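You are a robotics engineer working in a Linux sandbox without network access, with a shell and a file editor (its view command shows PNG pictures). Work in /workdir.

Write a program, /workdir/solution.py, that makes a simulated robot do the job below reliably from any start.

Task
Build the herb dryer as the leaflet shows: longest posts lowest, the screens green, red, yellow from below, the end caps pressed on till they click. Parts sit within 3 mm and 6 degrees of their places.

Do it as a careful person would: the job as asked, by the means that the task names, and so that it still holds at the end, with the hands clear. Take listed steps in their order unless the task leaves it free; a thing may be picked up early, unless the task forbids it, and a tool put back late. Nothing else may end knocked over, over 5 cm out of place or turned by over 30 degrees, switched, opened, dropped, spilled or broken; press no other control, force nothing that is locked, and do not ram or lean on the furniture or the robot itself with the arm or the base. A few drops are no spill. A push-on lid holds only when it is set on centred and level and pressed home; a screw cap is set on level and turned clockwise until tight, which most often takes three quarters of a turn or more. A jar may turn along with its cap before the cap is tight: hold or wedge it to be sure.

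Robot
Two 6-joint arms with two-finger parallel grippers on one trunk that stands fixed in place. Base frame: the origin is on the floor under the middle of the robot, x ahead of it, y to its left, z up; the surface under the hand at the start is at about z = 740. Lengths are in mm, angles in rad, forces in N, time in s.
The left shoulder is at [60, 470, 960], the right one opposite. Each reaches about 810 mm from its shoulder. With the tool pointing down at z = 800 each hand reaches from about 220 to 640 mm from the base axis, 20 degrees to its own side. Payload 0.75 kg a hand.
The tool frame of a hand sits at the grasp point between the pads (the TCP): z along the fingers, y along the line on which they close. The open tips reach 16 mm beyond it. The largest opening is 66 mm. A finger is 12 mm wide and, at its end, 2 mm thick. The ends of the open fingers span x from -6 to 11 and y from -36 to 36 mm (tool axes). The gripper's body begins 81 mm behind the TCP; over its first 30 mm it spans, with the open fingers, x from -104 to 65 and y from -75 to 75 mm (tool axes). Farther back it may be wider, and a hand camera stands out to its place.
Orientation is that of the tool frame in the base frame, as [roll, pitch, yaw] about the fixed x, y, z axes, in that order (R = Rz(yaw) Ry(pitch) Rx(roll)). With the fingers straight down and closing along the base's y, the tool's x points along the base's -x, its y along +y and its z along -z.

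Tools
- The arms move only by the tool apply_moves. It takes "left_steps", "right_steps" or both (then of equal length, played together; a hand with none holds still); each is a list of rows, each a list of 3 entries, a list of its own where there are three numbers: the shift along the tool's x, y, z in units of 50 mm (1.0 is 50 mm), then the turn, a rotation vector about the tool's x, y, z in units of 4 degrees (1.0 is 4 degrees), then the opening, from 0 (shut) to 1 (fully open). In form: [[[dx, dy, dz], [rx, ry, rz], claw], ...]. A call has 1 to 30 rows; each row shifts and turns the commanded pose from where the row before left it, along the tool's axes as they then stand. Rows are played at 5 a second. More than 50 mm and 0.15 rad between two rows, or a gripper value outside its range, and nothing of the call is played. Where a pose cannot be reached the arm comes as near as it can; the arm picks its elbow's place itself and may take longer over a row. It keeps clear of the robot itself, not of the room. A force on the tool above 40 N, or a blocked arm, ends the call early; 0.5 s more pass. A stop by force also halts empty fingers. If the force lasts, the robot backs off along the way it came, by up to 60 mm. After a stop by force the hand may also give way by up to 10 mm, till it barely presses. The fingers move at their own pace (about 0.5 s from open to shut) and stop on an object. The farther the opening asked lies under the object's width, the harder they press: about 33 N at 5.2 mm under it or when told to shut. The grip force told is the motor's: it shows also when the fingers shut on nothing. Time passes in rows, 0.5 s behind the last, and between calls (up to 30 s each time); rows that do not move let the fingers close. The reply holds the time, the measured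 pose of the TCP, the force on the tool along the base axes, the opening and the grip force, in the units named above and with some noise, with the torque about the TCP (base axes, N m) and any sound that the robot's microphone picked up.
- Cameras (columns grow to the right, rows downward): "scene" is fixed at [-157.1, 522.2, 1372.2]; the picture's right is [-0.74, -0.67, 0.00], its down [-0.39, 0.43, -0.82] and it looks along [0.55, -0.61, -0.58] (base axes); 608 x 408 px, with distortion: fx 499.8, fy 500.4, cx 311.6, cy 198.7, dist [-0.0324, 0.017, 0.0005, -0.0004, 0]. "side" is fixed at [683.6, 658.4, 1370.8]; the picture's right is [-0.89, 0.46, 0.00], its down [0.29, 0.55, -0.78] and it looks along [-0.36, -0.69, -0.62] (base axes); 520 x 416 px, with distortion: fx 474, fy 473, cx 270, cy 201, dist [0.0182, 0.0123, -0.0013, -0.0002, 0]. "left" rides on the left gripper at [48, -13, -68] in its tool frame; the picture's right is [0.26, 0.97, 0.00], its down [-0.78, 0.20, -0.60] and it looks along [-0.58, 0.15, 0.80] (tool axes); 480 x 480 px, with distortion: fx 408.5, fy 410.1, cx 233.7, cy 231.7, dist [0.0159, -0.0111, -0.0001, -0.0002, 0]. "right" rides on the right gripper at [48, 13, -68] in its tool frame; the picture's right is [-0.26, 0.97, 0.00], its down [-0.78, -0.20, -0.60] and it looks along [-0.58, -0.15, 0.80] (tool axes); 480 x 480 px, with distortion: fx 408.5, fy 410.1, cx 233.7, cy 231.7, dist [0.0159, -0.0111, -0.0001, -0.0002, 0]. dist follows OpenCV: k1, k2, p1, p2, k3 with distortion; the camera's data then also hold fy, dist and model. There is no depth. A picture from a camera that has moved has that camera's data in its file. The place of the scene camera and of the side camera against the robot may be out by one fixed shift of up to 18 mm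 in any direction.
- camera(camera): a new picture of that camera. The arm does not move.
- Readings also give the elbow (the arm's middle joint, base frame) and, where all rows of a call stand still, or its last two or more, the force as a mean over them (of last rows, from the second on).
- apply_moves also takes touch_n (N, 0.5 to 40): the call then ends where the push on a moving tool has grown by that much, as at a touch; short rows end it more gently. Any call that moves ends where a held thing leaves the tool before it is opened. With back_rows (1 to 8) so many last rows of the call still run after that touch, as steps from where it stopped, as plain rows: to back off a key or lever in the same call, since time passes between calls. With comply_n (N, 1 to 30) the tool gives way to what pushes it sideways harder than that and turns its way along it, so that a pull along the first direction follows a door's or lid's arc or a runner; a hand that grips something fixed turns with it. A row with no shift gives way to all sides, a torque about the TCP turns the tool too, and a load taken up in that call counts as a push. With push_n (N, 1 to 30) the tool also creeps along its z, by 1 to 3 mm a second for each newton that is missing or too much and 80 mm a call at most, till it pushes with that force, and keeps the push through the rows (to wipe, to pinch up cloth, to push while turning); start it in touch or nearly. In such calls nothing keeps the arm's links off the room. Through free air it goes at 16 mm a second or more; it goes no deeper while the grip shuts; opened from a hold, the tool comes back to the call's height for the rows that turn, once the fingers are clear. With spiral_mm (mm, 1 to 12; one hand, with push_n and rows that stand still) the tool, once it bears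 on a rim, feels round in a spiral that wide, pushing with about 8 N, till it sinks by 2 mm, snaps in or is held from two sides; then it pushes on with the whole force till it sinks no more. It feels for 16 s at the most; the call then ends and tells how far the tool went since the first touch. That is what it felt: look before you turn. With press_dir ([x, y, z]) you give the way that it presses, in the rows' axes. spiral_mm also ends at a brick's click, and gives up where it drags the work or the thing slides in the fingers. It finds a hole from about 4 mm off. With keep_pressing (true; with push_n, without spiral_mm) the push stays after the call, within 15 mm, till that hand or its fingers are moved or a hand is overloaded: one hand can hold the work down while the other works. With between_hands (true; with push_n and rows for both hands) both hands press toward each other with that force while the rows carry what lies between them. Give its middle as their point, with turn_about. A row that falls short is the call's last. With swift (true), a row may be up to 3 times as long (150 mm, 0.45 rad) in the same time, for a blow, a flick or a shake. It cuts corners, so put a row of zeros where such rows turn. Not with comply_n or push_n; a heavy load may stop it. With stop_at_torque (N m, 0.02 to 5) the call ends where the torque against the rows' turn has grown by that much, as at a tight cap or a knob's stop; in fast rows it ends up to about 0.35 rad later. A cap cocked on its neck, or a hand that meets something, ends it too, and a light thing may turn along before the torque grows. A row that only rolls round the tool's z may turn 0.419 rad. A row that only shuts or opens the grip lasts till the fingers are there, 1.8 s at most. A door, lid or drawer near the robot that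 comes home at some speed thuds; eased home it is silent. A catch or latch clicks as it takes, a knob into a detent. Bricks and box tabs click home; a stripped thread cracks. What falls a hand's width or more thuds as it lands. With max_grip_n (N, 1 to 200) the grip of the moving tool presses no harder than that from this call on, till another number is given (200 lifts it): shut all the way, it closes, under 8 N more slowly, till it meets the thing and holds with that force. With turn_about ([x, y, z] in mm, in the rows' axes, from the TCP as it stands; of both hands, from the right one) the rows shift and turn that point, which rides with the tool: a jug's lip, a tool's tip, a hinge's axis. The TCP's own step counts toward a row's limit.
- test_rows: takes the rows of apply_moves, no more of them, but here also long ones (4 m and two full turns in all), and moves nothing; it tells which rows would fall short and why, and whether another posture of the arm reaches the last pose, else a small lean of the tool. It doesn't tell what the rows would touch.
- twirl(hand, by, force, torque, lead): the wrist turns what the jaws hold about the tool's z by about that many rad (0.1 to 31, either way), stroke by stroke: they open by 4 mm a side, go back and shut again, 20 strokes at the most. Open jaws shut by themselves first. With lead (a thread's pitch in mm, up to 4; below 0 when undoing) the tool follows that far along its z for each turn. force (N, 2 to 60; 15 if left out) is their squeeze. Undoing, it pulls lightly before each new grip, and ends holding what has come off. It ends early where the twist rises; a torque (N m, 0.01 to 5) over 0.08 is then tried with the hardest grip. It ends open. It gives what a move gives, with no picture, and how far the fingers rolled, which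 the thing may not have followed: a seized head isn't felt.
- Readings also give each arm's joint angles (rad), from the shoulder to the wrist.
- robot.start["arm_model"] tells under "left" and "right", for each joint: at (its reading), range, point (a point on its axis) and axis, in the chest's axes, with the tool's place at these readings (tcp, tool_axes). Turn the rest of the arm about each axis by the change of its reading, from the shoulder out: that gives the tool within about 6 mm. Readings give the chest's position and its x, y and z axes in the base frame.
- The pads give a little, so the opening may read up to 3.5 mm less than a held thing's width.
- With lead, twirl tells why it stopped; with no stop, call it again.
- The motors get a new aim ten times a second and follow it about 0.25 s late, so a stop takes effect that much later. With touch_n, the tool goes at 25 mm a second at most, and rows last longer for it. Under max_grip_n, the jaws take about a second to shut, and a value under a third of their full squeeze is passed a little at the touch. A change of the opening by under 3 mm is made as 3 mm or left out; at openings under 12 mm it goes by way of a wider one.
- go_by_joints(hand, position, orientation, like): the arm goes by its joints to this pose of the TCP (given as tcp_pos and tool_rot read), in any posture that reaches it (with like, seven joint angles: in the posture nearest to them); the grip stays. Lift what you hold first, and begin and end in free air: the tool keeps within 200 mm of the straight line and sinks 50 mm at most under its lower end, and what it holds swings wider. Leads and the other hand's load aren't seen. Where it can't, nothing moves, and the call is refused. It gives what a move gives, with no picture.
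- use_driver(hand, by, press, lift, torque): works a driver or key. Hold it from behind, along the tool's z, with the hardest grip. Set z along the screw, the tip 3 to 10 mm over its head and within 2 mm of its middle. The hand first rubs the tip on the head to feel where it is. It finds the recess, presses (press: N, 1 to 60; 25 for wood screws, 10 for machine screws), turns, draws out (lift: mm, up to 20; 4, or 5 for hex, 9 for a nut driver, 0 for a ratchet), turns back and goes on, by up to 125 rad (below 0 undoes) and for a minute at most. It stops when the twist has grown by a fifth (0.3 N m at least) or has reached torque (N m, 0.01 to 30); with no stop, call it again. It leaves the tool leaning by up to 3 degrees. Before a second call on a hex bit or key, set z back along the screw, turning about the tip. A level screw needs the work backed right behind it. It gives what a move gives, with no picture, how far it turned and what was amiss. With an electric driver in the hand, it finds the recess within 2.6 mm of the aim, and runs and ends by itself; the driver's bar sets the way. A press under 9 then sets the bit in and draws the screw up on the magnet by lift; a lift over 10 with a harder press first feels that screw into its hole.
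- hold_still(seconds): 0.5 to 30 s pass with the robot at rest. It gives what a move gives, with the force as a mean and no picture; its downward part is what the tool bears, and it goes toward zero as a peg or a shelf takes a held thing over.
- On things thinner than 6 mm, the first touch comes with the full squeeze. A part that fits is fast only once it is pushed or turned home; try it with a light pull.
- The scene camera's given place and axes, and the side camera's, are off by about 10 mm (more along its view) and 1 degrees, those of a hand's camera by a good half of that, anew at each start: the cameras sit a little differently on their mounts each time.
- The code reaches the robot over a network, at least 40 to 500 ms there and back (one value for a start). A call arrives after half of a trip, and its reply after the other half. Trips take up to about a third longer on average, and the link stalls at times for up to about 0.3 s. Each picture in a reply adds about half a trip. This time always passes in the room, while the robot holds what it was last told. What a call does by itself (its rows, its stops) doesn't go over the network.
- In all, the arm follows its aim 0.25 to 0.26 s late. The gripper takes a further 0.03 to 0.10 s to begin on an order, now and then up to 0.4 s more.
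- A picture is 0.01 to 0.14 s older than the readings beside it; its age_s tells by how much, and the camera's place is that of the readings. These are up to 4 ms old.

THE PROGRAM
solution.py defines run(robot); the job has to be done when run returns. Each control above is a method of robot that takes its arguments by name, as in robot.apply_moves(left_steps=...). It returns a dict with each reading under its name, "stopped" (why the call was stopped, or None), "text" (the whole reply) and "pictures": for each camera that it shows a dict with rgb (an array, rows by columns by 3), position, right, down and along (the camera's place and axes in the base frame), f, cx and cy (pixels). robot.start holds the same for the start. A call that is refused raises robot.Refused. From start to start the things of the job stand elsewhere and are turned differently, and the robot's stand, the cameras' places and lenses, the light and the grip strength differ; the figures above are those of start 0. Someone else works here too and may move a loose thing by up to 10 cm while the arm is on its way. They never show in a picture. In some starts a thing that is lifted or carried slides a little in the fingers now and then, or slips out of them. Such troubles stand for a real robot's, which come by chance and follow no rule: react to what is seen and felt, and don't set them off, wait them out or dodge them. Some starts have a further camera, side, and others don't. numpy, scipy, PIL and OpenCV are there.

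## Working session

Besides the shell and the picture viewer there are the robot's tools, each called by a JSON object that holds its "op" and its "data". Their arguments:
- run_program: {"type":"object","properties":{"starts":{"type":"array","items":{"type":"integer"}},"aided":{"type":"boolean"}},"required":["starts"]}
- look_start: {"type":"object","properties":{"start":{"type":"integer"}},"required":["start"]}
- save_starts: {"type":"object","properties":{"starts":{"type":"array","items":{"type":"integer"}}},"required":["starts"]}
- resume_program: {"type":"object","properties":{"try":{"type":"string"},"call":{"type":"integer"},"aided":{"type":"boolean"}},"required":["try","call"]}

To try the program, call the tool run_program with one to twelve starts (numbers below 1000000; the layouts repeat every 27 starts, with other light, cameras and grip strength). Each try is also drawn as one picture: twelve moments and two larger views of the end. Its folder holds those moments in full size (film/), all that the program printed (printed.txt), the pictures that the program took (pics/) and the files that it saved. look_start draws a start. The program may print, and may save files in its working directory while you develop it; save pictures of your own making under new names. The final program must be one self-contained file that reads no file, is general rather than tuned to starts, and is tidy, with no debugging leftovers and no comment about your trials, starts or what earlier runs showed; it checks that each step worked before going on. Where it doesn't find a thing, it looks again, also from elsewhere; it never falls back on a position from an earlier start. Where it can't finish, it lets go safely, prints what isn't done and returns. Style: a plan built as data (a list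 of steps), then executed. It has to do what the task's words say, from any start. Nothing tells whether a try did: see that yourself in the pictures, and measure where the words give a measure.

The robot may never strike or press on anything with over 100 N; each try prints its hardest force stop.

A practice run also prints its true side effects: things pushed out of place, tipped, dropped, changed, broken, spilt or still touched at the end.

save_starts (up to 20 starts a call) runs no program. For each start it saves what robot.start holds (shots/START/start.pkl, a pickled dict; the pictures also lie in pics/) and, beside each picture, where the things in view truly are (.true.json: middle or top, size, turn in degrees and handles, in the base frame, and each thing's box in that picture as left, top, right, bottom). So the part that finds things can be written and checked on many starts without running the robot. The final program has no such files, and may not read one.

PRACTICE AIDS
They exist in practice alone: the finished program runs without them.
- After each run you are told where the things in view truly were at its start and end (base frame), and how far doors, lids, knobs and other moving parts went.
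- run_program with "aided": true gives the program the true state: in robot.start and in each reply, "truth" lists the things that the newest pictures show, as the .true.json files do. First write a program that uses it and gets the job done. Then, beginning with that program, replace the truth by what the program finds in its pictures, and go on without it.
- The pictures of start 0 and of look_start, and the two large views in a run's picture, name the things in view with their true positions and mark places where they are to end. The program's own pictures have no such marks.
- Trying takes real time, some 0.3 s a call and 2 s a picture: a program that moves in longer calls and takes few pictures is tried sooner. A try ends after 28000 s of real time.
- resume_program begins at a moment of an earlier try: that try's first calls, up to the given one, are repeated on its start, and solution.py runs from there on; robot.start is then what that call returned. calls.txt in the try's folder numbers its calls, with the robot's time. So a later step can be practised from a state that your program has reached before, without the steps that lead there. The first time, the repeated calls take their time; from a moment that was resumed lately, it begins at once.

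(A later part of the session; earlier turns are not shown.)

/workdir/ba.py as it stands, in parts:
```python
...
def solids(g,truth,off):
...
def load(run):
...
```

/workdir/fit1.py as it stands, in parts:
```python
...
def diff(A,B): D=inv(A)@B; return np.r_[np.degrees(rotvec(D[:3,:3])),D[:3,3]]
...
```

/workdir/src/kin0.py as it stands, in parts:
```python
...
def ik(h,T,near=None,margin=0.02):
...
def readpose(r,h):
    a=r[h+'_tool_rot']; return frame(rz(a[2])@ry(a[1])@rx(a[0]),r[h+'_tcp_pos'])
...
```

View /workdir/v/a.png

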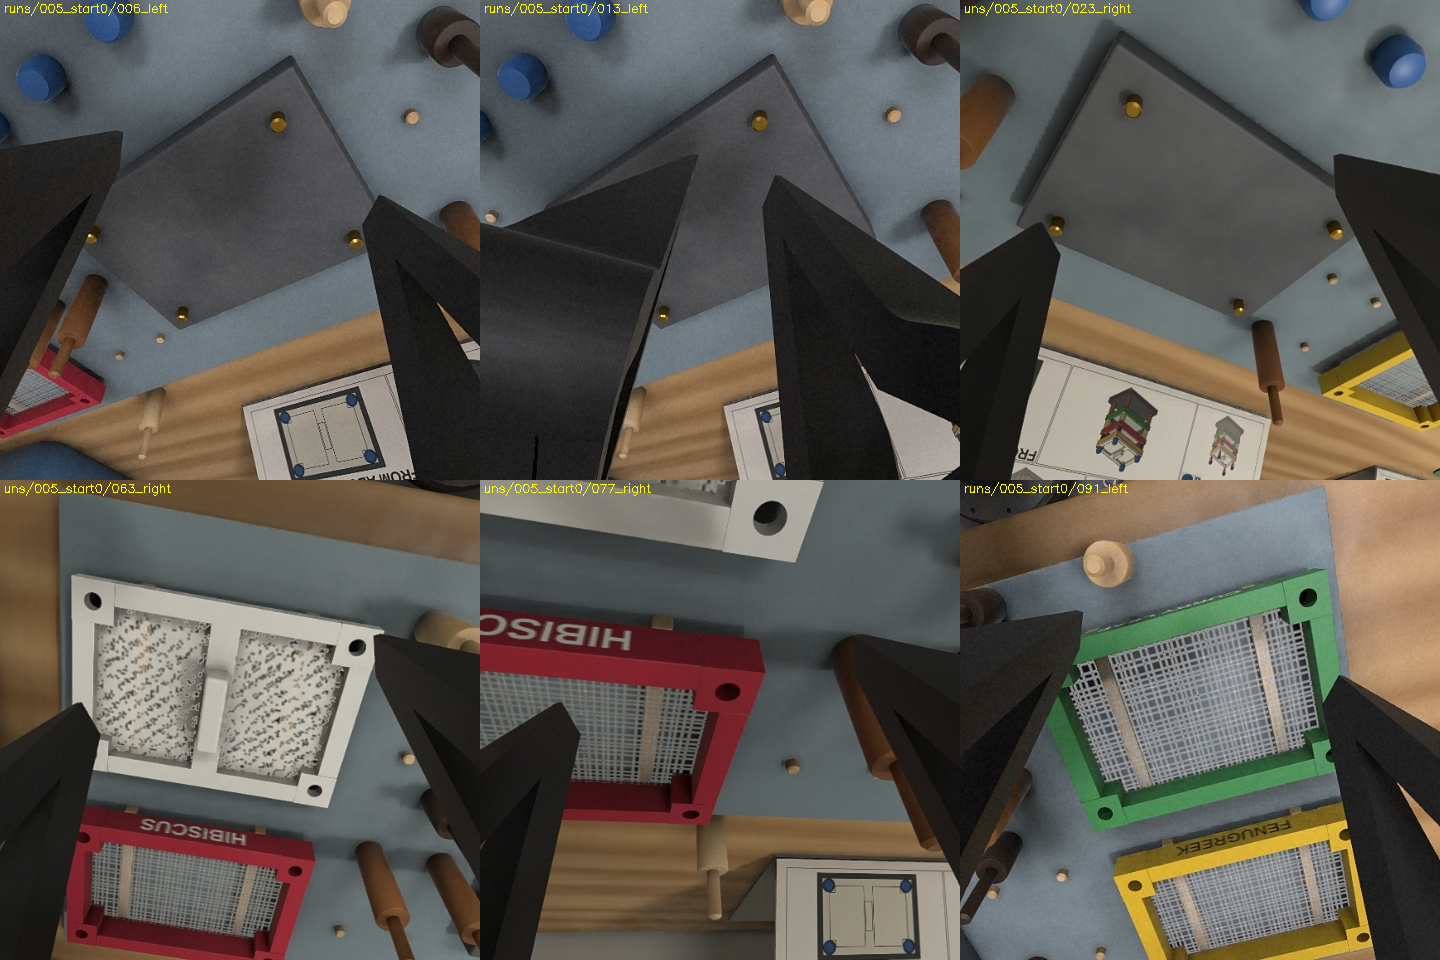

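```bash
cd /workdir; cat > t4.py <<'E'
import json,numpy as np
for s in range(27):
    T=json.load(open(f'shots/{s}/pics/000_scene.true.json'))['things']
    for c in ('side','left','right'):
        for t in json.load(open(f'shots/{s}/pics/000_{c}.true.json'))['things']:
            if not any(u['centre']==t['centre'] for u in T): T.append(t)
    g=[t for t in T if 'green' in t['name']][0]['centre']; o=np.array(g[:2])-[360,265]
    out=[]
    for t in T:
        if 'post' in t['name'] and (t['tilt'] or t['foot_top_z'][0]<750):
            c=np.array(t['centre']); d=min(np.hypot(c[0]-60,abs(c[1])-470),9999)
            out.append(f"{t['name'][0]}({c[0]:.0f},{c[1]:.0f}) d{d:.0f} e{c[0]-607-o[0]:.0f}"+(f" T{t['tilt']} y{t['yaw']:.0f}" if t['tilt'] else ''))
    print(s,len(T),o,'; '.join(out))
print([t for t in T if t['tilt']][0])
E
python t4.py
```

```text
0 16 [0. 0.] m(623,-251) d604 e16
1 16 [50.  0.] s(304,80) d460 e-353
2 16 [  50. -100.] 
3 16 [  0. -50.] m(648,104) d693 e41 T90 y96
4 16 [50.  0.] m(301,104) d438 e-356
5 16 [ 0. 50.] m(617,-109) d664 e10; m(640,228) d628 e33 T88 y-92
6 16 [100.  50.] m(748,-304) d708 e41 T90 y-82; m(352,108) d465 e-355; m(726,-205) d717 e19; s(718,242) d696 e11
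7 16 [  0. -50.] m(625,-337) d580 e18; m(617,-278) d589 e10; s(637,-235) d623 e30
8 16 [  0. -50.] m(619,-286) d589 e12
9 16 [   0. -100.] m(645,-299) d609 e38 T90 y-99
10 16 [  0. -50.] s(621,-320) d581 e14; s(618,187) d626 e11
11 16 [  0. -50.] m(641,194) d643 e34 T90 y-91; s(648,108) d690 e41 T90 y89
12 16 [50.  0.] m(698,-234) d680 e41 T90 y-91; s(304,87) d454 e-353
13 16 [  0. -50.] m(615,78) d679 e8; s(649,124) d683 e42 T90 y93
14 16 [ 0. 50.] m(652,348) d604 e45 T90 y84; s(646,-232) d632 e39 T90 y-91
15 16 [0. 0.] m(645,204) d643 e38 T90 y-97; s(628,-287) d597 e21
16 16 [   0. -100.] s(656,-348) d608 e49 T90 y-93
17 16 [50.  0.] m(698,-299) d661 e41 T90 y-87
18 16 [  0. -50.] m(625,-341) d580 e18; s(619,181) d629 e12
19 16 [  0. -50.] m(636,-235) d622 e29; s(644,-341) d598 e37 T90 y-86
20 16 [   0. -100.] s(638,-269) d612 e31 T80 y-93; s(643,46) d721 e36 T90 y92
21 16 [  0. -50.] m(648,213) d642 e41 T90 y91; s(641,-316) d601 e34 T90 y-94
22 16 [  0. -50.] m(644,68) d709 e37 T90 y-93
23 16 [  50. -100.] s(669,-37) d747 e12
24 16 [   0. -100.] m(641,85) d697 e34 T90 y88
25 16 [ 0. 50.] m(621,-257) d600 e14; s(649,211) d643 e42 T90 y94
26 16 [  0. -50.] s(618,-294) d585 e11; s(650,-187) d654 e43 T90 y94
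{'name': 'short post', 'centre': [650.0, -187.0, 750.0], 'size': [20.0, 20.0, 65.0], 'yaw': 94.0, 'tilt': 90, 'foot_top_z': [738.0, 762.0], 'box': [419, 195, 434, 222]}
```

```bash
cd /workdir; cat > t5.py <<'E'
import sys,pickle; sys.path.insert(0,'src')
from kin0 import *
np.set_printoptions(precision=1,suppress=True,linewidth=200)
for run in ('006_start0','006_start7'):
    L=[l for l in pickle.load(open(f'runs/{run}/log.pkl','rb')) if l['h']=='right' and l['kind']!='pic']
    for b in (0,88):
        B=L[b:b+88]; q0=B[0]['cmd']; Q=np.array([ik('right',readpose(l['r'],'right'),l['cmd'],-1) for l in B]); t=[l['r']['time'] for l in B]
        print(run,q0,'dt',np.diff(t[:6]))
        for k in range(4): print('  ',(Q[k]-q0)*1000)
        for j in range(6):
            s=slice(3+14*j,18+14*j)
            if run[-1]=='0' and b==0: print('  cmd',j,np.array([(l['cmd'][j]-q0[j])*1000 for l in B[s]]))
            print('  q  ',j,(Q[s,j]-q0[j])*1000)
print(L[5]['r']['text'])
E
python t5.py
```

```text
006_start0 [ 0.7  0.4  1.7  0.   0.3 -0. ] dt [1.  1.6 2.5 0.8 0.9]
   [  5.1   4.5  -1.6 -11.2   9.3  20.8]
   [ 2.9  5.9  0.4 -0.3  4.9  1.1]
   [ 2.4  5.6  3.2  0.8  2.3 -0.4]
   [ 2.3  6.2  4.3 -0.9  1.6  1.9]
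  cmd 0 [ 0.  3.  6.  9. 12. 15. 12.  9.  6.  3.  0. -3. -6. -9.  0.]
  q   0 [ 2.3  2.6  4.2  4.9  6.1  8.3  9.4  8.7  5.7  4.6  1.  -1.7 -5.7 -6.8 -2.5]
  cmd 1 [  0.   8.  16.  24.  32.  40.  32.  24.  16.   8.   0.  -8. -16. -24.   0.]
  q   1 [11.2 12.1 19.8 31.3 39.8 51.8 52.4 52.7 51.5 51.7 46.3 37.1 30.  21.  20.2]
  cmd 2 [  0.   6.  12.  18.  24.  30.  24.  18.  12.   6.   0.  -6. -12. -18.   0.]
  q   2 [ 1.6  2.   9.9 13.9 19.8 29.  31.  30.7 27.4 18.7 15.   2.5  0.1 -6.9 -8.3]
  cmd 3 [  0.   6.  12.  18.  24.  30.  24.  18.  12.   6.   0.  -6. -12. -18.   0.]
  q   3 [ 13.6  11.3  22.6  12.7  14.1  28.4  22.6  21.4  16.1  16.3  -9.9 -10.6  -5.7 -22.5  -2.5]
  cmd 4 [  0.   6.  12.  18.  24.  30.  24.  18.  12.   6.   0.  -6. -12. -18.   0.]
  q   4 [  3.7   9.9   9.3  16.1  19.7  25.4  27.9  23.2  15.4  15.7   9.2   2.2  -5.2 -11.7 -10.3]
  cmd 5 [  0.   6.  12.  18.  24.  30.  24.  18.  12.   6.   0.  -6. -12. -18.   0.]
  q   5 [ -3.9  19.   14.1  13.6   9.   22.9  30.6  15.9  24.4  14.9   8.4   6.2   7.3 -10.2  -6.3]
006_start0 [ 0.6  0.1  2.1 -0.   0.6  0. ] dt [0.8 1.7 2.4 0.9 0.8]
   [ 5.5 33.6 -3.3 -5.8 -6.2  4.1]
   [ 5.7 31.6 -0.7 -7.  -4.8  7.1]
   [ 5.2 31.3 -0.4 -6.7 -2.9  6.5]
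   [ 5.6 29.7  2.3 -6.9 -3.9  7.1]
  q   0 [ 5.6  4.2  4.3  5.8  8.5 13.9 14.2 12.1  8.6  4.   1.4 -0.6 -0.6 -4.9 -5.1]
  q   1 [26.1 25.3 24.8 26.4 35.1 42.1 43.2 42.3 43.2 42.8 38.5 28.5 19.8 10.6 10. ]
  q   2 [ 4.1  5.2 15.4 18.  26.8 27.6 27.9 28.3 24.6 21.  16.  14.   5.1  1.6  2.6]
  q   3 [ -1.1   0.5   6.7  13.5  15.7  28.4  28.   20.5  10.1   6.3   5.6  -5.5  -6.2  -8.8 -10.6]
  q   4 [ 0.6  0.6  8.  14.2 21.5 25.3 25.6 19.5 18.8 16.6  2.5 -0.5 -6.1 -9.8 -8.1]
  q   5 [ -1.7   1.1  10.4   8.9  19.5  27.8  27.9  24.   16.6  13.9  14.3  -1.3  -9.6 -16.9 -14.9]
006_start7 [ 0.7  0.4  1.7  0.   0.3 -0. ] dt [1.4 2.  2.9 1.3 1.3]
   [ 2.5  5.9 -1.5 -0.3  5.8  2.3]
   [ 2.6  6.1  0.  -0.5  4.   2.6]
   [ 2.7  6.8  0.7 -0.6  4.7  2.8]
   [2.2 8.5 1.  0.4 4.6 1.5]
  q   0 [ 2.2  2.8  2.9  5.1  9.4 10.9 11.4 11.3  6.3  4.5  1.4 -2.3 -6.5 -8.4 -5.6]
  q   1 [11.2 13.5 22.9 27.4 35.4 46.3 46.8 46.8 46.8 45.9 42.6 37.  27.9 21.2 20.9]
  q   2 [ 6.   6.5 13.1 18.3 24.8 30.2 31.1 31.8 29.2 18.3  8.5  5.9  1.3 -5.6 -8.4]
  q   3 [-2.4 -0.   4.4  6.5 10.7 35.  35.1 23.2  1.8  9.4  6.5 -5.4  4.7 -4.3 -2.5]
  q   4 [ 2.4  4.8  7.7 12.7 20.7 25.6 28.1 20.6 21.  17.  11.7 -0.1 -2.1 -5.8 -1.8]
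  q   5 [ -4.9  -5.   26.2  12.6  27.2  30.7  23.8  13.   12.9  10.6  11.   -9.1 -12.8 -19.7  -9.3]
006_start7 [ 0.6  0.1  2.1 -0.   0.6  0. ] dt [1.3 2.  2.8 1.2 1.3]
   [ 5.5 34.6 -1.9 -5.2 -9.6  8.4]
   [ 0.3 31.4  1.3 -0.  -6.6 -1.7]
   [-0.2 30.   3.1  0.2 -7.1 -2.3]
   [-0.9 28.1  5.5  0.6 -6.6 -3.4]
  q   0 [-0.9 -0.3  4.3  3.4  7.1 12.1 12.  11.8  8.1  3.7  0.6 -2.8 -5.  -5.9 -2.2]
  q   1 [23.4 23.4 23.7 25.7 33.4 38.5 38.9 39.1 38.1 35.8 31.4 18.5 14.2  6.8  6.4]
  q   2 [ 5.7  5.5 16.4 23.9 27.8 34.5 35.9 34.4 24.6 22.1 14.1 11.6  2.6 -4.3  3.9]
  q   3 [ -4.3   8.5  11.8  14.6  18.4  27.3  25.1  17.   15.   10.2   3.8   6.3  -3.8 -14.5  -9.5]
  q   4 [ -1.2  -0.3   5.1   9.4  12.   18.7  19.6  20.   11.6  12.    7.1   6.3  -6.5 -12.   -7.2]
  q   5 [ -8.4   3.4  20.1  20.9  19.9  20.1  19.8   4.1   4.5   7.7   7.7  10.8 -10.2 -14.1  -8.4]
time: 13.2
left_tcp_pos: [329.9, 379.2, 1012.7]
left_tool_rot: [3.14, 0.143, 2.826]
left_contact_force: [2.7, -0.9, 1.6]
left_torque: [-0.01, 0.07, 0.04]
left_grip_width: 66.0
left_grip_force: 0.1
left_joint angles: [0.326, -0.325, 0.0, 2.072, -0.003, 1.251, 0.01]
left_elbow: [23.1, 482.9, 1263.1]
right_tcp_pos: [497.4, -109.7, 893.9]
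right_tool_rot: [-3.141, 0.684, -2.45]
right_contact_force: [1.5, 0.4, 1.6]
right_torque: [-0.12, 0.08, 0.03]
right_grip_width: 66.0
right_grip_force: 0.1
right_joint angles: [0.689, 0.45, 0.0, 1.667, 0.002, 0.342, -0.005]
right_elbow: [202.0, -353.0, 1204.0]
right joints allow a turn about the tool's z of: [2.967, -2.967]
chest position: [-0.1, 0.1, 959.9]
chest axes: [[1.0, 0.0, 0.0], [0.0, 1.0, 0.0], [0.0, 0.0, 1.0]]
```

```bash
cd /workdir; mkdir -p mod
cat > mod/a_geom.py <<'E'
"""Builds the herb dryer: posts, screens, cover and end caps, stacked as on the leaflet.

The hand cameras first calibrate both arms on the base plate and find the parts. The plan is a
list of steps; for each one a part is chosen, looked at, gripped, measured in the hand, set on its
pins and looked at again. Lengths are in mm, angles in rad; poses are 4 x 4 matrices.
"""
from collections import namedtuple
from itertools import product

import cv2
import numpy as np
from scipy.optimize import least_squares
from scipy.spatial.transform import Rotation


# ---------------------------------------------------------------- poses

UP = np.array([0.0, 0.0, 1.0])


def unit(v):
    v = np.asarray(v, float)
    return v / (np.linalg.norm(v, axis=-1, keepdims=True) + 1e-12)


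def rot(v):
    return Rotation.from_rotvec(np.array(v, float)).as_matrix()


def rotvec(R):
    return Rotation.from_matrix(np.array(R, float)).as_rotvec()


def turn(axis, angle):
    """Rotation(s) about the x, y or z axis (0, 1, 2)."""
    c, s = np.cos(angle), np.sin(angle)
    i, j = (axis + 1) % 3, (axis + 2) % 3
    R = np.zeros(np.shape(angle) + (3, 3))
    R[..., axis, axis] = 1
    R[..., i, i], R[..., i, j], R[..., j, i], R[..., j, j] = c, -s, s, c
    return R


def frame(R=np.eye(3), p=(0, 0, 0)):
    T = np.zeros(np.broadcast_shapes(np.shape(R)[:-2], np.shape(p)[:-1]) + (4, 4))
    T[..., :3, :3], T[..., :3, 3], T[..., 3, 3] = R, p, 1
    return T


def inv(T):
    R = np.swapaxes(T[..., :3, :3], -1, -2)
    return frame(R, -(R @ T[..., :3, 3:])[..., 0])


def apply(T, points):
    """Points (n, 3) carried by one pose, or by each of many."""
    moved = np.asarray(points, float) @ np.swapaxes(T[..., :3, :3], -1, -2)
    return moved + (T[:3, 3] if T.ndim == 2 else T[..., None, :3, 3])


def shifted(T, by):
    return frame(T[..., :3, :3], T[..., :3, 3] + by)


def nudge(x):
    """The pose of a small motion (turn, shift)."""
    return frame(rot(x[..., :3]), x[..., 3:])


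def between(A, B):
    """The small motion (turn, shift) from A to B, in A's axes."""
    D = inv(A) @ B
    return np.concatenate([rotvec(D[..., :3, :3]), D[..., :3, 3]], -1)


def distance(a, b=0):
    return np.linalg.norm(np.asarray(a) - b, axis=-1)


# ---------------------------------------------------------------- kinematics

SIDE = {"left": 1, "right": -1}
SHOULDER = {hand: np.array([60.0, 470 * side, 960]) for hand, side in SIDE.items()}
READING_SIGNS = {"left": np.array([-1, 1, 1, -1, 1, -1]), "right": np.ones(6)}
UPPER_ARM, FOREARM, HAND = np.array([59.55, 0, 300]), 300.0, 199.75
JOINT_LOW = np.array([-3.054, -1.815, 0.035, -3.054, -1.8326, -3.054])
JOINT_HIGH = np.array([3.054, 1.2217, 3.107, 3.054, 2.199, 3.054])
FLANGE = turn(1, np.pi / 2)


def links(hand, q):
    """Elbow, wrist and tool pose for joint angles (..., 6)."""
    waist = turn(2, q[..., 0])
    elbow = SHOULDER[hand] + waist @ turn(1, q[..., 1]) @ UPPER_ARM
    forearm = waist @ turn(1, q[..., 1] + q[..., 2] - np.pi / 2)
    wrist = elbow + FOREARM * forearm[..., 0]
    R = forearm @ turn(0, q[..., 3]) @ turn(1, q[..., 4]) @ turn(0, q[..., 5]) @ FLANGE
    return elbow, wrist, frame(R, wrist + HAND * R[..., 2])


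def forward(hand, q):
    return links(hand, q)[2]


def inverse(hand, T, bend=1):
    """Joint angles for tool poses, with the wrist bent one way or the other; NaN out of reach."""
    w = T[..., :3, 3] - HAND * T[..., :3, 2] - SHOULDER[hand]
    radius, span, upper = np.hypot(w[..., 0], w[..., 1]), distance(w), distance(UPPER_ARM)
    cosine = (upper ** 2 + span ** 2 - FOREARM ** 2) / (2 * upper * span)
    lean = np.arctan2(radius, w[..., 2]) - np.arccos(np.where(np.abs(cosine) < 0.999, cosine, np.nan))
    waist = np.arctan2(w[..., 1], w[..., 0])
    shoulder = lean - np.arctan2(UPPER_ARM[0], UPPER_ARM[2])
    pitch = np.arctan2(upper * np.cos(lean) - w[..., 2], radius - upper * np.sin(lean))
    M = turn(1, -pitch) @ turn(2, -waist) @ T[..., :3, :3] @ FLANGE.T
    return np.stack([waist, shoulder, pitch + np.pi / 2 - shoulder,
                     np.arctan2(bend * M[..., 1, 0], -bend * M[..., 2, 0]),
                     bend * np.arccos(np.clip(M[..., 0, 0], -1, 1)),
                     np.arctan2(bend * M[..., 0, 1], bend * M[..., 0, 2])], -1)


def nearest_inverse(hand, T, near):
    first, second = inverse(hand, T, 1), inverse(hand, T, -1)
    return np.where((distance(first, near) <= distance(second, near))[..., None], first, second)


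def joint_margin(q):
    """How far the joints are from their limits; below zero beyond them."""
    return np.nan_to_num(np.minimum(q - JOINT_LOW, JOINT_HIGH - q).min(-1), nan=-1)


def jacobian(hand, q):
    """Turn and shift of the TCP along the base axes for each joint's motion."""
    T = forward(hand, q)
    moved = forward(hand, q + 1e-5 * np.eye(6))
    return np.hstack([rotvec(moved[:, :3, :3] @ T[:3, :3].T), moved[:, :3, 3] - T[:3, 3]]).T / 1e-5
E
cat fr2.py; cat > t6.py <<'E'
import sys,pickle; sys.path.insert(0,'mod')
from a_geom import *
np.set_printoptions(precision=1,suppress=True,linewidth=200)
def rp(r,h):
    a=r[h+'_tool_rot']; return frame(turn(2,a[2])@turn(1,a[1])@turn(0,a[0]),r[h+'_tcp_pos'])
for run in ('004_start0','004_start6','004_start7','004_start23'):
  for h in SIDE:
    L=[l for l in pickle.load(open(f'runs/{run}/log.pkl','rb')) if l['h']==h and l['kind']!='pic']
    C=np.array([l['cmd'] for l in L]); Q=np.array([np.array(l['r'][h+'_joint angles'])[[0,1,3,4,5,6]]*READING_SIGNS[h] for l in L])
    e,w,T=links(h,Q); rad=lambda p:np.hypot(*(p-SHOULDER[h])[:,:2].T); re,rw,rt=rad(e),rad(w),rad(T[:,:3,3])
    E=(Q-C)*1000; D=np.diff(C,axis=0,prepend=C[:1]); out=[]
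    for j,lev in ((0,0*rt),(1,(rw+rt)/2-500),(2,(rw+rt)/2-re-350),(3,0*rt),(4,rt-rw-100),(5,0*rt)):
        m=np.abs(D[:,j])>0.06; s=np.sign(D[m,j]); A=np.c_[np.ones(m.sum()),lev[m]/100,-s,-s*lev[m]/100]
        x=np.linalg.lstsq(A,E[m,j],rcond=None)[0]; out.append(f"{x} ±{np.std(A@x-E[m,j]):.1f}")
    print(run,h[0],*out)
E
python t6.py
```

```text
from fr1 import *
import glob
for run in sorted(glob.glob('runs/006*')):
  L=pickle.load(open(run+'/log.pkl','rb'))[1:]
  for blk in (L[:89],L[89:]):
    E=np.array([(readq(l['r'],'right')-blk[0]['cmd'])*1e3 for l in blk[:88]]); 
    print(run,'jump+creep',E[:4].round(0).astype(int).tolist(),[l['r']['time'] for l in blk[:5]])
    for j,st in enumerate((3,8,6,6,6,6)):
        b=blk[4+14*j:18+14*j]
        tau=np.array([jac('right',l['cmd']).T@np.r_[l['r']['right_contact_force'],l['r']['right_torque']] for l in b])
        e=np.array([(readq(l['r'],'right')-l['cmd'])*1e3 for l in b])
        print('  ',j,e[:,j].round(0).astype(int),'tau',tau[:,j].round(1 if j<3 else 2))
004_start0 l [-2.2  0.   3.1  0. ] ±2.7 [16.5 16.3 23.3 -4.7] ±6.7 [ 8.7 43.9 29.9 56.2] ±11.7 [10.5  0.   2.6  0. ] ±2.2 [ -7.3 -21.1  -1.3  -5.1] ±7.0 [-1.6  0.   5.9  0. ] ±4.0
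004_start0 r [0.8 0.  1.4 0. ] ±2.5 [ 7.4  8.  18.9  0.4] ±4.8 [-2.  -0.8  9.   1.2] ±7.4 [0.3 0.  1.4 0. ] ±2.9 [-0.2 -1.6  6.5  1.8] ±4.0 [-0.4  0.   2.3  0. ] ±3.3
004_start6 l [-0.5  0.   2.3  0. ] ±2.2 [13.2 12.6 22.3 -3.4] ±4.2 [ 4.4 28.5 19.4 33.5] ±8.1 [6.4 0.  0.9 0. ] ±4.4 [3.7 0.9 6.5 6.9] ±5.2 [-0.9  0.   3.7  0. ] ±3.7
004_start6 r [-1.2  0.   1.5  0. ] ±2.7 [11.5  4.  20.6  1.9] ±5.1 [-0.7 16.  10.7 12.6] ±7.8 [ 7.3  0.  -0.6  0. ] ±2.4 [ 4.9 -1.4  1.5 -1.4] ±5.6 [-5.5  0.   3.7  0. ] ±5.2
004_start7 l [0.1 0.  2.5 0. ] ±2.5 [10.6 15.7 22.9 -6.4] ±5.9 [-0.1 17.5 12.  24.5] ±11.2 [-0.1  0.   1.1  0. ] ±6.7 [ 0.6 -9.4  7.   4.8] ±8.1 [2.5 0.  3.8 0. ] ±6.7
004_start7 r [0.5 0.  1.7 0. ] ±2.9 [ 9.7  2.9 19.5  4.4] ±4.0 [-10.2 -15.6  -0.7 -16.2] ±5.9 [-2.6  0.  -1.2  0. ] ±5.3 [-1.8 -2.8  6.4  1.5] ±3.8 [-0.9  0.   3.1  0. ] ±5.4
004_start23 l [0.5 0.  2.6 0. ] ±1.7 [11.7 10.3 21.9 -4. ] ±5.1 [-0.5 29.7 12.4 33.8] ±14.0 [-2.1  0.   2.6  0. ] ±2.7 [ 6.8 -1.4  2.8  3.5] ±8.7 [2.1 0.  4.5 0. ] ±4.4
004_start23 r [-0.2  0.   2.3  0. ] ±2.1 [12.4  6.  20.   1.8] ±2.1 [-4.9 -5.   6.1 -1.8] ±4.0 [3.6 0.  0.7 0. ] ±3.4 [ 4.1  1.2  2.4 -1.3] ±3.3 [-1.2  0.   3.8  0. ] ±3.8
```

```bash
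cd /workdir; cat > mod/b_kit.py <<'E'


# ---------------------------------------------------------------- the kit and the gripper

TABLE, MAT, SLATS, PLATE_TOP = 740.0, 752.0, 760.0, 771.0
CORNERS = np.array([[46.0, 70, 0], [46, -70, 0], [-46, 70, 0], [-46, -70, 0]])
POST_RADIUS, PIN_RADIUS, HOLE_RADIUS = 10.0, 3.9, 4.5

Solid = namedtuple("Solid", "pose half round")
Grasps = namedtuple("Grasps", "pose width opening cost")


def box(low, high):
    low, high = np.array(low, float), np.array(high, float)
    return Solid(frame(p=(low + high) / 2), np.abs(high - low) / 2, False)


def cylinder(radius, bottom, top, at=(0, 0, 0)):
    return Solid(frame(p=at + UP * (bottom + top) / 2), np.array([radius, radius, (top - bottom) / 2]), True)


def moved_solids(T, solids):
    return [solid._replace(pose=T @ solid.pose) for solid in solids]


def gap_to(solid, points):
    """Signed distance of points from a solid."""
    p = np.abs(apply(inv(solid.pose), points))
    if solid.round:
        excess = np.stack([np.hypot(p[:, 0], p[:, 1]), p[:, 2]], -1) - solid.half[1:]
    else:
        excess = p - solid.half
    return distance(np.maximum(excess, 0)) + np.minimum(excess.max(-1), 0)


def balls(xs, ys, zs, radius):
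    return np.array(list(product(xs, ys, zs, [radius])), float)


def gripper_balls(hand):
    """Balls (x, y, z, radius) that cover the shut gripper, and the way each moves as it opens."""
    finger = [balls([-1, 4, 9], [0, 2], [16], 0)]
    for z in (12, 7, 1, -6, -14, -23, -33, -44, -56, -68):
        back = min(16 - z, 66)
        radius = 1 + 0.14 * back
        low, high = -1 - 0.44 * back + radius, 9 + 0.31 * back - radius
        finger.append(balls(np.linspace(low, high, 4), [0.08 * back + radius], [z], radius))
    finger = np.vstack(finger)
    body = np.vstack([balls([-7, 9], np.linspace(-64, 64, 9), [-85], 14),
                      balls([52], [-14 * SIDE[hand]], [-80, -98], 16),
                      balls([30], [-7 * SIDE[hand]], [-98], 16),
                      balls([-96, -76, -56], [-12, 12], [-108, -124], 17),
                      balls([0], [0], [-130, -160, -200], 43)])
    opens = np.repeat([0.5, -0.5, 0], [len(finger), len(finger), len(body)])
    return np.vstack([finger, finger * [1, -1, 1, 1], body]), opens


def pinch(point, along, tilt, flip, depth):
    """Tool pose that grips `point`, leaning by `tilt` toward `along`, the tips `depth` past it."""
    z = np.sin(tilt) * np.asarray(along, float) - np.cos(tilt) * UP
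    y = flip * np.cross(UP, along)
    R = np.stack([np.cross(y, z), y, z], -1)
    return frame(R, point - R @ [3.5, 0, 16 - depth])


def grasp_table(rows):
    return Grasps(*(np.array(column) for column in zip(*rows)))


class Turned:
    """A part that is round about its z axis: a post or a cap. The origin is under its foot."""
    round = True

    def __init__(self, name, profile, seat):
        self.name, self.profile, self.seat = name, np.array(profile, float), seat
        self.radius, self.height = self.profile.max(0)
        self.solids = [cylinder(self.radius, 0, seat)]
        heights = np.linspace(self.radius - 2, seat - self.radius + 2, 4)
        ring = np.linspace(0, 2 * np.pi, 8, endpoint=False)
        self.balls = np.vstack([balls([0], [0], heights, self.radius - 2)]
                               + [balls([self.radius * np.cos(a)], [self.radius * np.sin(a)], [0, seat], 0)
                                  for a in ring])
        if self.height > seat:
            self.solids.append(cylinder(PIN_RADIUS, seat, self.height))
            self.balls = np.vstack([self.balls, balls([0], [0], np.linspace(seat, self.height - 4, 4), 4)])

    def grasps(self, lying):
        """Ways to hold it, up to a turn about its axis."""
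        if self.height == self.seat:
            places = [(z, self.radius, cost) for z, cost in ((9, 0), (11.5, 0.4))]
        else:
            places = [(self.seat - 11, self.radius, 0), (self.seat - 6, self.radius, 0.5)]
            places += [(self.seat + 14, PIN_RADIUS, 1.5)] * lying
        depths = [(10, 0), (6, 0.6)] + [(3, 2), (0, 5)] * lying
        gaps = [(9, 0), (6, 0.5)] + [(4, 1.2)] * lying
        tilts = np.radians(np.arange(10, 151 if lying else 71, 10))
        return grasp_table([(pinch(z * UP, (1, 0, 0), tilt, flip, depth), 2 * r, 2 * (r + gap), a + b + c)
                            for (z, r, a), (depth, b), (gap, c), tilt, flip
                            in product(places, depths, gaps, tilts, (1, -1)) if depth > 0 or r > PIN_RADIUS])


class Frame:
    """A screen or the cover. The origin is under its middle, its long sides run along y."""
    round = False
    half = np.array([57.0, 81.0])

    def __init__(self, name, seat, handle=False):
        self.name, self.seat, self.handle = name, seat, handle
        self.height = seat + 18 * handle
        (a, b), signs = self.half, (1, -1)
        self.solids = ([box((s * a, -b, 0), (s * (a - 12), b, seat)) for s in signs]
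                       + [box((-a, s * b, 0), (a, s * (b - 12), seat)) for s in signs]
                       + [box((s * a, t * b, 0), (s * (a - 22), t * (b - 22), seat)) for s in signs for t in signs]
                       + [box((-a, -b, 0), (a, b, 1.5))])
        if handle:
            self.solids += [box((-a, -8, 0), (a, 8, seat)), box((-22, -6, seat), (22, 6, self.height))]
        r = min(seat / 2, 6)
        self.balls = np.vstack([balls(np.linspace(r - a, a - r, 8), np.linspace(r - b, b - r, 11), [r], r),
                                balls([-a, a], [-b, b], [0, seat], 0)])

    def grasps(self, lying=False):
        """Ways to hold it: a screen by a wall, the cover by its handle."""
        x, y = np.eye(3)[:2]
        if self.handle:
            places = [((0, 0, self.seat + 10), x, 12, 0), ((0, 0, self.seat + 10), y, 44, 2)]
        else:
            places = [(s * 51 * x + t * y + 11 * UP, y, 12, abs(t) / 12) for s in (1, -1) for t in range(-30, 31, 10)]
            places += [(s * 75 * y + t * x + 11 * UP, x, 12, 1 + abs(t) / 10) for s in (1, -1) for t in (-10, 0, 10)]
        rows = []
        for (point, along, width, cost), tilt, flip in product(places, np.radians(np.arange(-65, 66, 5)), (1, -1)):
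            T = pinch(np.array(point, float), along, tilt, flip, 8)
            tips = apply(T, [[-1, 0, 16], [9, 0, 16]])[:, 2].min()
            rows.append((shifted(T, (point[2] - 6.5 - tips) * UP), width, width + 18, cost))
        return grasp_table(rows)


def post(name, body, length):
    return Turned(name, [(0, 0), (POST_RADIUS, 0), (POST_RADIUS, body), (PIN_RADIUS, body),
                         (PIN_RADIUS, length - 1.8), (PIN_RADIUS - 1.8, length), (0, length)], body)


LONG, MEDIUM, SHORT = post("long post", 55, 84), post("medium post", 41, 70), post("short post", 27, 65)
CAP = Turned("end cap", [(0, 0), (10.5, 0), (10.5, 12.8), (8.1, 18.4), (0, 18.4)], 18.4)
GREEN, RED, YELLOW = Frame("green screen", 18), Frame("red screen", 18), Frame("yellow screen", 18)
COVER = Frame("muslin cover", 9, handle=True)
STUD_HEIGHT = 9.0
E
cat > mod/c_arm.py <<'E'


# ---------------------------------------------------------------- one arm

FULL_OPENING = 66.0
LAG = np.array([[-2, 5, 0, -2, -4, -3], [2, 38, 14, 2, 6, 3]]) / 1000     # reading less aim: rising, falling
FINE = np.array([0.5, 0.5, 0.7, 2, 1.5, 3]) / 1000                        # joint errors not worth a move


class Trouble(Exception):
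    """A step did not go as planned."""


class Arm:
    """Moves one arm along joint paths, making up for its friction and for the errors of its readings."""

    def __init__(self, robot, hand):
        self.robot, self.hand = robot, hand
        self.offsets, self.base = np.zeros(6), np.zeros(3)
        self.lag = LAG.copy()
        self.opening = FULL_OPENING
        self.note(robot.start)
        self.aim = self.q.copy()

    def note(self, reply):
        hand = self.hand
        roll, pitch, yaw = reply[hand + "_tool_rot"]
        self.reading = frame(turn(2, yaw) @ turn(1, pitch) @ turn(0, roll), reply[hand + "_tcp_pos"])
        q = np.delete(reply[hand + "_joint angles"], 2) * READING_SIGNS[hand]
        weights = np.array([300, 300, 300, 10, 10, 10])
        error = between(forward(hand, q), self.reading).reshape(2, 3) @ self.reading[:3, :3].T
        A = np.vstack([weights[:, None] * jacobian(hand, q), 300 * np.eye(6)])
        self.q = q + np.linalg.lstsq(A, np.r_[weights * error.ravel(), np.zeros(6)], rcond=None)[0]
        self.force = np.array(reply[hand + "_contact_force"])
        self.width = reply[hand + "_grip_width"]
        self.reply = reply

    def pose(self, q=None):
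        """Where the tool truly is at these readings."""
        return shifted(forward(self.hand, (self.q if q is None else q) + self.offsets), self.base)

    def solve(self, T, bend):
        """The readings at which the tool is truly at T."""
        return inverse(self.hand, shifted(T, -self.base), bend) - self.offsets

    def solve_near(self, T, q=None):
        near = (self.q if q is None else q) + self.offsets
        return nearest_inverse(self.hand, shifted(T, -self.base), near) - self.offsets

    def sag(self, q):
        """The part of the lag that changes with the arm's reach."""
        reach = distance(links(self.hand, q)[1][:2], SHOULDER[self.hand][:2])
        return np.array([0, 6e-5 * (reach - 450), 0, 0, 0, 0])

    def aims_for(self, path):
        """Aims that lead the joints through the path, and the way each joint moves last."""
        at, aim, way, aims = self.q, self.aim, np.zeros(6), []
        for q in path:
            moves = np.abs(q - at) > FINE
            way = np.where(moves, np.sign(q - at), way)
            aim = np.where(moves, q - self.sag(q) - np.where(way > 0, *self.lag), aim)
            at = np.where(moves, q, at)
            aims.append(np.clip(aim, JOINT_LOW + 0.005, JOINT_HIGH - 0.005))
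        return aims, way

    def learn_lag(self, way):
        lag = self.q - self.aim - self.sag(self.q)
        for row, sign in enumerate((1, -1)):
            self.lag[row] += np.where(way == sign, 0.7 * (lag - self.lag[row]), 0)

    def play(self, aims, **options):
        """Sends one row for each aim; returns why the call stopped, if it did."""
        poses = forward(self.hand, np.array([self.aim] + list(aims)))
        claw = float(self.opening / FULL_OPENING)
        rows = [[(step[3:] / 50).tolist(), (np.degrees(step[:3]) / 4).tolist(), claw]
                for step in between(poses[:-1], poses[1:])]
        self.note(self.robot.apply_moves(**{self.hand + "_steps": rows}, **options))
        self.aim = aims[-1]
        return self.reply["stopped"]

    def follow(self, path, free=True, **options):
        """Goes through the joint path; in free air it learns the lag from where the joints end."""
        aims, way = self.aims_for(path)
        stopped = self.play(aims, **options)
        if free and not stopped:
            self.learn_lag(way)
        return stopped

    def line(self, T, step=20.0):
        """The joint path on which the tool goes straight to T."""
        start = self.pose()
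        turning, shift = rotvec(start[:3, :3].T @ T[:3, :3]), T[:3, 3] - start[:3, 3]
        count = int(min(max(distance(shift) / step, distance(turning) / 0.06), 29)) + 1
        path = [self.q]
        for share in np.arange(1, count + 1) / count:
            goal = frame(start[:3, :3] @ rot(share * turning), start[:3, 3] + share * shift)
            path.append(self.solve_near(goal, path[-1]))
            if joint_margin(path[-1]) < -0.01:
                raise Trouble("out of reach")
        return path[1:]

    def go(self, T, step=20.0, **options):
        return self.follow(self.line(T, step), **options)

    def swing(self, q):
        """Goes by the joints through free air."""
        aims, way = self.aims_for([q])
        T = forward(self.hand, aims[0])
        self.note(self.robot.go_by_joints(
            hand=self.hand, position=T[:3, 3].tolist(),
            orientation=Rotation.from_matrix(T[:3, :3]).as_euler("xyz").tolist(),
            like=np.insert(aims[0] * READING_SIGNS[self.hand], 2, 0).tolist()))
        self.aim = aims[0]
        return self.reply["stopped"]

    def grip(self, opening):
        self.opening = opening
        return self.play([self.aim] * 2)
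E
cat > mod/e_plan.py <<'E'


# ---------------------------------------------------------------- planning grasps and ways

SPINS = frame(turn(2, np.radians(np.arange(0, 360, 10))))
FAR = 25.0      # gaps wider than this count as free


def least_gaps(T, spheres, solids, floor=TABLE):
    """For each pose, how near its balls (shared, or a set for each pose) come to the solids."""
    centres = (T[:, None, :3, :3] @ spheres[..., :3, None])[..., 0] + T[:, None, :3, 3]
    radii = np.broadcast_to(spheres[..., 3], centres.shape[:2]).ravel()
    centres = centres.reshape(-1, 3)
    gaps = np.minimum(centres[:, 2] - radii - floor, FAR)
    if solids:
        low = np.flatnonzero(centres[:, 2] - radii < max(top_of(solid) for solid in solids) + FAR)
        x, y, z = centres[low].T
        reach = radii[low] + FAR
        for solid in solids:
            middle, extent = solid.pose[:3, 3], np.abs(solid.pose[:3, :3]) @ solid.half
            near = low[(np.abs(x - middle[0]) < extent[0] + reach) & (np.abs(y - middle[1]) < extent[1] + reach)
                       & (z < middle[2] + extent[2] + reach)]
            gaps[near] = np.minimum(gaps[near], gap_to(solid, centres[near]) - radii[near])
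    return gaps.reshape(len(T), -1)


def top_of(solid):
    return solid.pose[2, 3] + np.abs(solid.pose[2, :3]) @ solid.half


def opened(hand, opening):
    spheres, opens = GRIPPER[hand]
    return spheres + np.asarray(opening)[..., None, None] * opens[:, None] * [0, 1, 0, 0]


GRIPPER = {hand: gripper_balls(hand) for hand in SIDE}
E
cat > build.sh <<'E'
#!/bin/bash
# build.sh [experiment file]
cd /workdir
if [ -n "$1" ]; then cat $(ls mod/*.py | grep -v z_) exp/common.py "$@" > solution.py; else cat mod/*.py > solution.py; fi
python -c "import ast;ast.parse(open('solution.py').read())"
E
chmod +x build.sh; python - <<'E'
import pickle,numpy as np
c=pickle.load(open('cal.pkl','rb'))
s='CAL={\n'
for (run,h),v in c.items():
    s+=f" ({run.split('start')[1]},'{h}'):({np.round(v['x'],4).tolist()},{np.round(v['M'],6).tolist()},{np.round(v['Mt'],6).tolist()}),\n"
open('exp/cal_data.py','w').write(s+'}\n')
for k,v in c.items(): print(k,np.round(v['x'],2),np.round(v['Mt'][:3,3],1))
E
```

```text
('004_start0', 'left') [ 0.84 -0.19  0.09 -3.31  1.48 -2.43 -0.14  0.12  0.09 -4.24 -1.09 -9.65
  8.22  3.61 -0.2 ] [ 54.1 -19.5 -74.3]
('004_start0', 'right') [ 0.01  0.23 -0.41 -0.06 -1.92 -1.61  0.48 -0.33 -0.26  1.81 -7.43  2.55
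 -8.22 -1.1  -1.08] [ 51.2  16.1 -61.4]
('004_start6', 'left') [ 0.22 -0.08  0.26 -0.19 -0.06  0.66 -0.21  0.45  0.33  1.29 -2.45 -4.96
 -1.15 -1.6   0.22] [ 52.8 -11.3 -69.5]
('004_start6', 'right') [-0.19 -0.31 -0.09  0.75 -2.09  2.17 -0.32  0.07  0.06 -0.31 -2.11 -0.24
 -6.99 -0.94 -2.56] [ 48.9  12.2 -66.7]
('004_start7', 'left') [-0.37  0.13  0.55  1.98 -0.97  0.91 -0.39 -0.22 -0.17  3.17 -3.57  8.11
 -3.82 -1.73  1.63] [ 45.5  -8.8 -58.2]
('004_start7', 'right') [-0.5  -0.07  0.3   1.62  1.62 -4.01 -0.12  0.21  0.13 -1.    1.34 -4.58
  7.64 -0.99  0.08] [ 49.7  11.5 -72.4]
('004_start23', 'left') [-0.21 -0.23  0.34  0.44  0.08  0.87  0.14  0.05  0.03  3.39  0.44 -0.66
  3.89  0.45  0.94] [ 49.7 -10.2 -68.1]
('004_start23', 'right') [ 0.15  0.34 -0.39 -0.89 -0.89 -2.45 -0.14  0.17  0.11  0.05 -1.71 -6.38
 -4.56  0.85 -0.55] [ 52.7  14.5 -72. ]
```

```bash
cd /workdir; cat >> mod/e_plan.py <<'E'
ALLOWANCE = np.clip((16 - GRIPPER["left"][0][:, 2]) / 6, 0.8, 6)      # the least gap that each ball must keep


def crowding(gaps):
    """The cost of coming near things; infinite at a touch."""
    least = gaps.min(-1)
    return np.where(least > 0, 12 / (2.5 + np.abs(least)), np.inf)


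def posture_cost(q):
    margin = joint_margin(q)
    q = np.nan_to_num(q)
    cost = (0.06 / (0.02 + np.abs(margin)) + 0.25 / (0.05 + np.abs(q[..., 4])) + 0.15 / (0.05 + q[..., 2])
            + 0.5 * np.abs(q[..., 3]) + 0.15 * np.abs(q[..., 5]))
    return np.where(margin > 0.02, cost, np.inf)


def way_in(T):
    """The direction from which the open fingers come down on a part."""
    return unit(UP - T[..., :3, 1] * T[..., 2:3, 1])


def stations(arm, kind, pose, grasps, solids):
    """For each grasp of a part at this pose: the cost, and the joint angles of the best posture."""
    T = (pose @ (SPINS if kind.round else SPINS[:1]))[None] @ grasps.pose[:, None]
    q = np.stack([arm.solve(T, bend) for bend in (1, -1)], 2)
    raised = np.stack([arm.solve(shifted(T, 40 * UP), bend) for bend in (1, -1)], 2)
    cost = (posture_cost(q) + posture_cost(raised)) / 2
    cost[np.nan_to_num(np.abs(raised - q).max(-1)) > 0.5] = np.inf
    solids = solids + moved_solids(pose, kind.solids)
    for height in (0, 8, 18, 35):
        g, s = np.nonzero(np.isfinite(cost).any(2))
        if len(g):
            at = shifted(T[g, s], height * way_in(T[g, s]))
            gaps = least_gaps(at, opened(arm.hand, grasps.opening[g]), solids) - ALLOWANCE
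            cost[g, s] += crowding(gaps)[:, None] * (0.2 if height else 1)
    cost, q = cost.reshape(len(T), -1), q.reshape(len(T), -1, 6)
    best = np.arange(len(T)), cost.argmin(1)
    return cost[best], q[best]
E
cat > exp/common.py <<'E'


import pickle
np.set_printoptions(precision=1, suppress=True, linewidth=200)
LOG = []
class Spy:
    def __init__(s, robot): s.robot, s.start, s.Refused = robot, robot.start, robot.Refused
    def __getattr__(s, name):
        def call(**k):
            r = getattr(s.robot, name)(**k); LOG.append((name, k, r)); return r
        return call
def dump():
    pickle.dump(LOG, open('log.pkl', 'wb'))
KINDS = {k.name: k for k in (LONG, MEDIUM, SHORT)}
KINDS.update({'green drying screen': GREEN, 'red drying screen': RED, 'yellow drying screen': YELLOW, 'muslin cover': COVER})
def true_things(robot):
    out = []
    for t in robot.start['truth']:
        k = KINDS[t['name']]; c = np.array(t['centre'], float)
        if t['tilt'] > 45:
            R = turn(2, np.radians(t['yaw'])) @ turn(1, np.pi / 2); out.append([k, frame(R, c - R[:, 2] * k.height / 2)])
        else: out.append([k, frame(p=[c[0], c[1], t['foot_top_z'][0]])])
    off = [p for k, p in out if k is GREEN][0][:3, 3] - [360, 265, 760]
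    for x, y in ((330, -118), (330, -66), (330, -14), (333, 141)): out.append([CAP, frame(p=off + [x, y, 752])])
    return out, off
def which_start(off, robot):
    return {(0, 0): 0, (100, 50): 6, (0, -50): 7, (50, -100): 23}[tuple(int(round(v)) for v in off[:2])]
E
cat > exp/e5.py <<'E'
def settle(a, T, tol=0.6, n=4, tag=''):
    out = []
    for i in range(n):
        a.go(T); e = a.pose()[:3, 3] - T[:3, 3]; out.append(e)
        if distance(e[:2]) < tol and abs(e[2]) < 1.5: break
    print('  ', tag, *out, 'rot', np.degrees(between(T, a.pose())[:3]))
def run(robot):
    robot = Spy(robot); things, off = true_things(robot); st = which_start(off, robot)
    arms = {h: Arm(robot, h) for h in SIDE}
    for h, a in arms.items():
        x = np.array(CAL[st, h][0]); a.offsets, a.base = np.radians(x[:6]), x[12:15]
    plate = off + [460, -40, PLATE_TOP]
    fixed = [box(off + [290, -450, 740], off + [607, 370, 752]), box(plate - [65, 90, 19], plate + [65, 90, 0])] + [cylinder(3.9, 0, 9, plate + c) for c in CORNERS]
    park = {h: inverse(h, frame(turn(2, -0.3 * SIDE[h]) @ np.diag([-1., 1, -1]), [330, 420 * SIDE[h], 1050])) for h in SIDE}
    for h, a in arms.items(): a.swing(park[h])
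    try:
      for n, c in enumerate(CORNERS[[0, 2, 1, 3]]):
        a = arms['left' if c[1] > 0 else 'right']; goal = frame(p=plate + c); G = LONG.grasps(False); best = None
        for th in things:
            if th[0] is LONG and th[1][2, 3] < 760 and (th[1][1, 3] - plate[1]) * c[1] > 0:
                solids = fixed + [s for t in things if t is not th for s in moved_solids(t[1], t[0].solids)]
                c1, q1 = stations(a, LONG, th[1], G, solids); c2, q2 = stations(a, LONG, goal, G, solids)
                cost = c1 + c2 + G.cost + 1.0 * (G.pose[:, 1, 1] < 0); g = cost.argmin()
                if best is None or cost[g] < best[0]: best = (cost[g], th, g, q1[g], q2[g])
        cost, th, g, q1, q2 = best
        print(a.hand, 'cost %.1f' % cost, th[1][:3, 3], 'tilt %.0f' % np.degrees(np.arccos(-G.pose[g, 2, 2])), 'flip', G.pose[g, 1, 1], G.pose[g, :3, 3], G.opening[g], np.round(q1, 2).tolist(), np.round(q2, 2).tolist())
        T1, T2 = a.pose(q1), a.pose(q2)
        a.go(shifted(a.pose(), UP * max(0, 930 - a.pose()[2, 3])))
        t0 = a.reply['time']; a.swing(a.solve_near(shifted(T1, UP * 130), q1)); print('   swing %.1f s' % (a.reply['time'] - t0)); a.opening = G.opening[g]
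        a.go(shifted(T1, UP * 35)); robot.camera(camera=a.hand)
        a.go(shifted(T1, UP * 12)); settle(a, T1, 0.8, 3, 'pick'); P0 = a.pose()
        a.grip(0); print('   width', a.width, 'moved', a.pose()[:3, 3] - P0[:3, 3], a.force); held = inv(a.pose()) @ th[1]; held[1, 3] -= (held @ np.r_[G.pose[g, :3, 3] * UP, 1])[1]
        a.go(shifted(T1, UP * 120)); r = robot.camera(camera=a.hand)
        tr = min((t for t in r['truth'] if t['name'] == 'long post'), key=lambda t: distance(t['centre'], a.pose()[:3, 3]))
        print('   held', tr['centre'], tr['tilt'], 'predicted', apply(a.pose() @ held, [0, 0, 42]), a.width)
        spin = (T2 @ held)[:3, :3]; yaw = np.arctan2(spin[1, 0], spin[0, 0]); T2 = frame(turn(2, yaw), goal[:3, 3]) @ inv(held)
        T2 = shifted(T2, {0: 0, 6: 0, 7: 1.5, 23: 3}[st] * turn(2, n * 1.57)[:, 0])
        a.swing(a.solve_near(shifted(T2, UP * 100), q2))
        a.go(shifted(T2, UP * 40)); a.go(shifted(T2, UP * 22)); robot.camera(camera=a.hand); settle(a, shifted(T2, UP * 12), 0.5, 5, 'hover')
        for z in (7, 3, -1, -5):
            a.follow([a.solve_near(shifted(T2, UP * z))], free=False); print('   z', z, a.pose()[:3, 3] - T2[:3, 3], a.force, a.reply['stopped'], a.reply['text'].split('chest axes')[-1].split('\n')[1:])
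        robot.camera(camera=a.hand)
        P0 = a.pose(); a.grip(G.opening[g]); print('   opened, moved', a.pose()[:3, 3] - P0[:3, 3])
        a.go(shifted(a.pose(), UP * 90)); r = robot.camera(camera=a.hand)
        tr = min((t for t in r['truth'] if t['name'] == 'long post'), key=lambda t: distance(t['centre'], goal[:3, 3]))
        print('   end', np.array(tr['centre']) - goal[:3, 3] - 42 * UP, tr['tilt'], 'time', r['time']); th[1] = goal
        if n % 2: a.swing(park[a.hand])
    finally: dump()
E
./build.sh exp/cal_data.py exp/e5.py; cat > t7.py <<'E'
import pickle,json,time
exec(open('solution.py').read())
class R: pass
for st in (0,6,7,23):
    r=R(); r.start=pickle.load(open(f'shots/{st}/start.pkl','rb')); r.start['truth']=json.load(open(f'shots/{st}/pics/000_scene.true.json'))['things']
    things,off=true_things(r); a=Arm(r,'right'); plate=off+[460,-40,771]; G=LONG.grasps(False)
    solids=[s for t in things for s in moved_solids(t[1],t[0].solids)]
    t0=time.time(); c,q=stations(a,LONG,frame(p=plate+CORNERS[1]),G,solids); g=c.argmin(); print(st,time.time()-t0,c[g],q[g],G.pose[g,2,2],G.pose[g,1,1],np.isfinite(c).mean(), a.q-np.delete(r.start['right_joint angles'],2))
E
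OMP_NUM_THREADS=1 python t7.py
```

```text
0 0.3372917175292969 2.167991482926154 [ 0.7  0.8  1.1  0.   1.1 -0. ] -0.984807753012208 1.0 0.9642857142857143 [-0.  0. -0. -0. -0.  0.]
6 0.0880274772644043 2.4441852375905735 [ 0.6  1.   0.8  0.   0.8 -0.1] -0.8660254037844387 1.0 0.6428571428571429 [-0.  0.  0.  0. -0.  0.]
7 0.3902294635772705 2.1602963326233358 [ 0.6  0.7  1.3 -0.   1.   0.1] -0.984807753012208 1.0 0.9642857142857143 [ 0.  0. -0.  0. -0.  0.]
23 0.34451913833618164 2.1595490113477207 [ 0.5  0.8  1.2  0.   1.  -0. ] -0.984807753012208 1.0 0.9642857142857143 [ 0.  0. -0. -0. -0.  0.]
```

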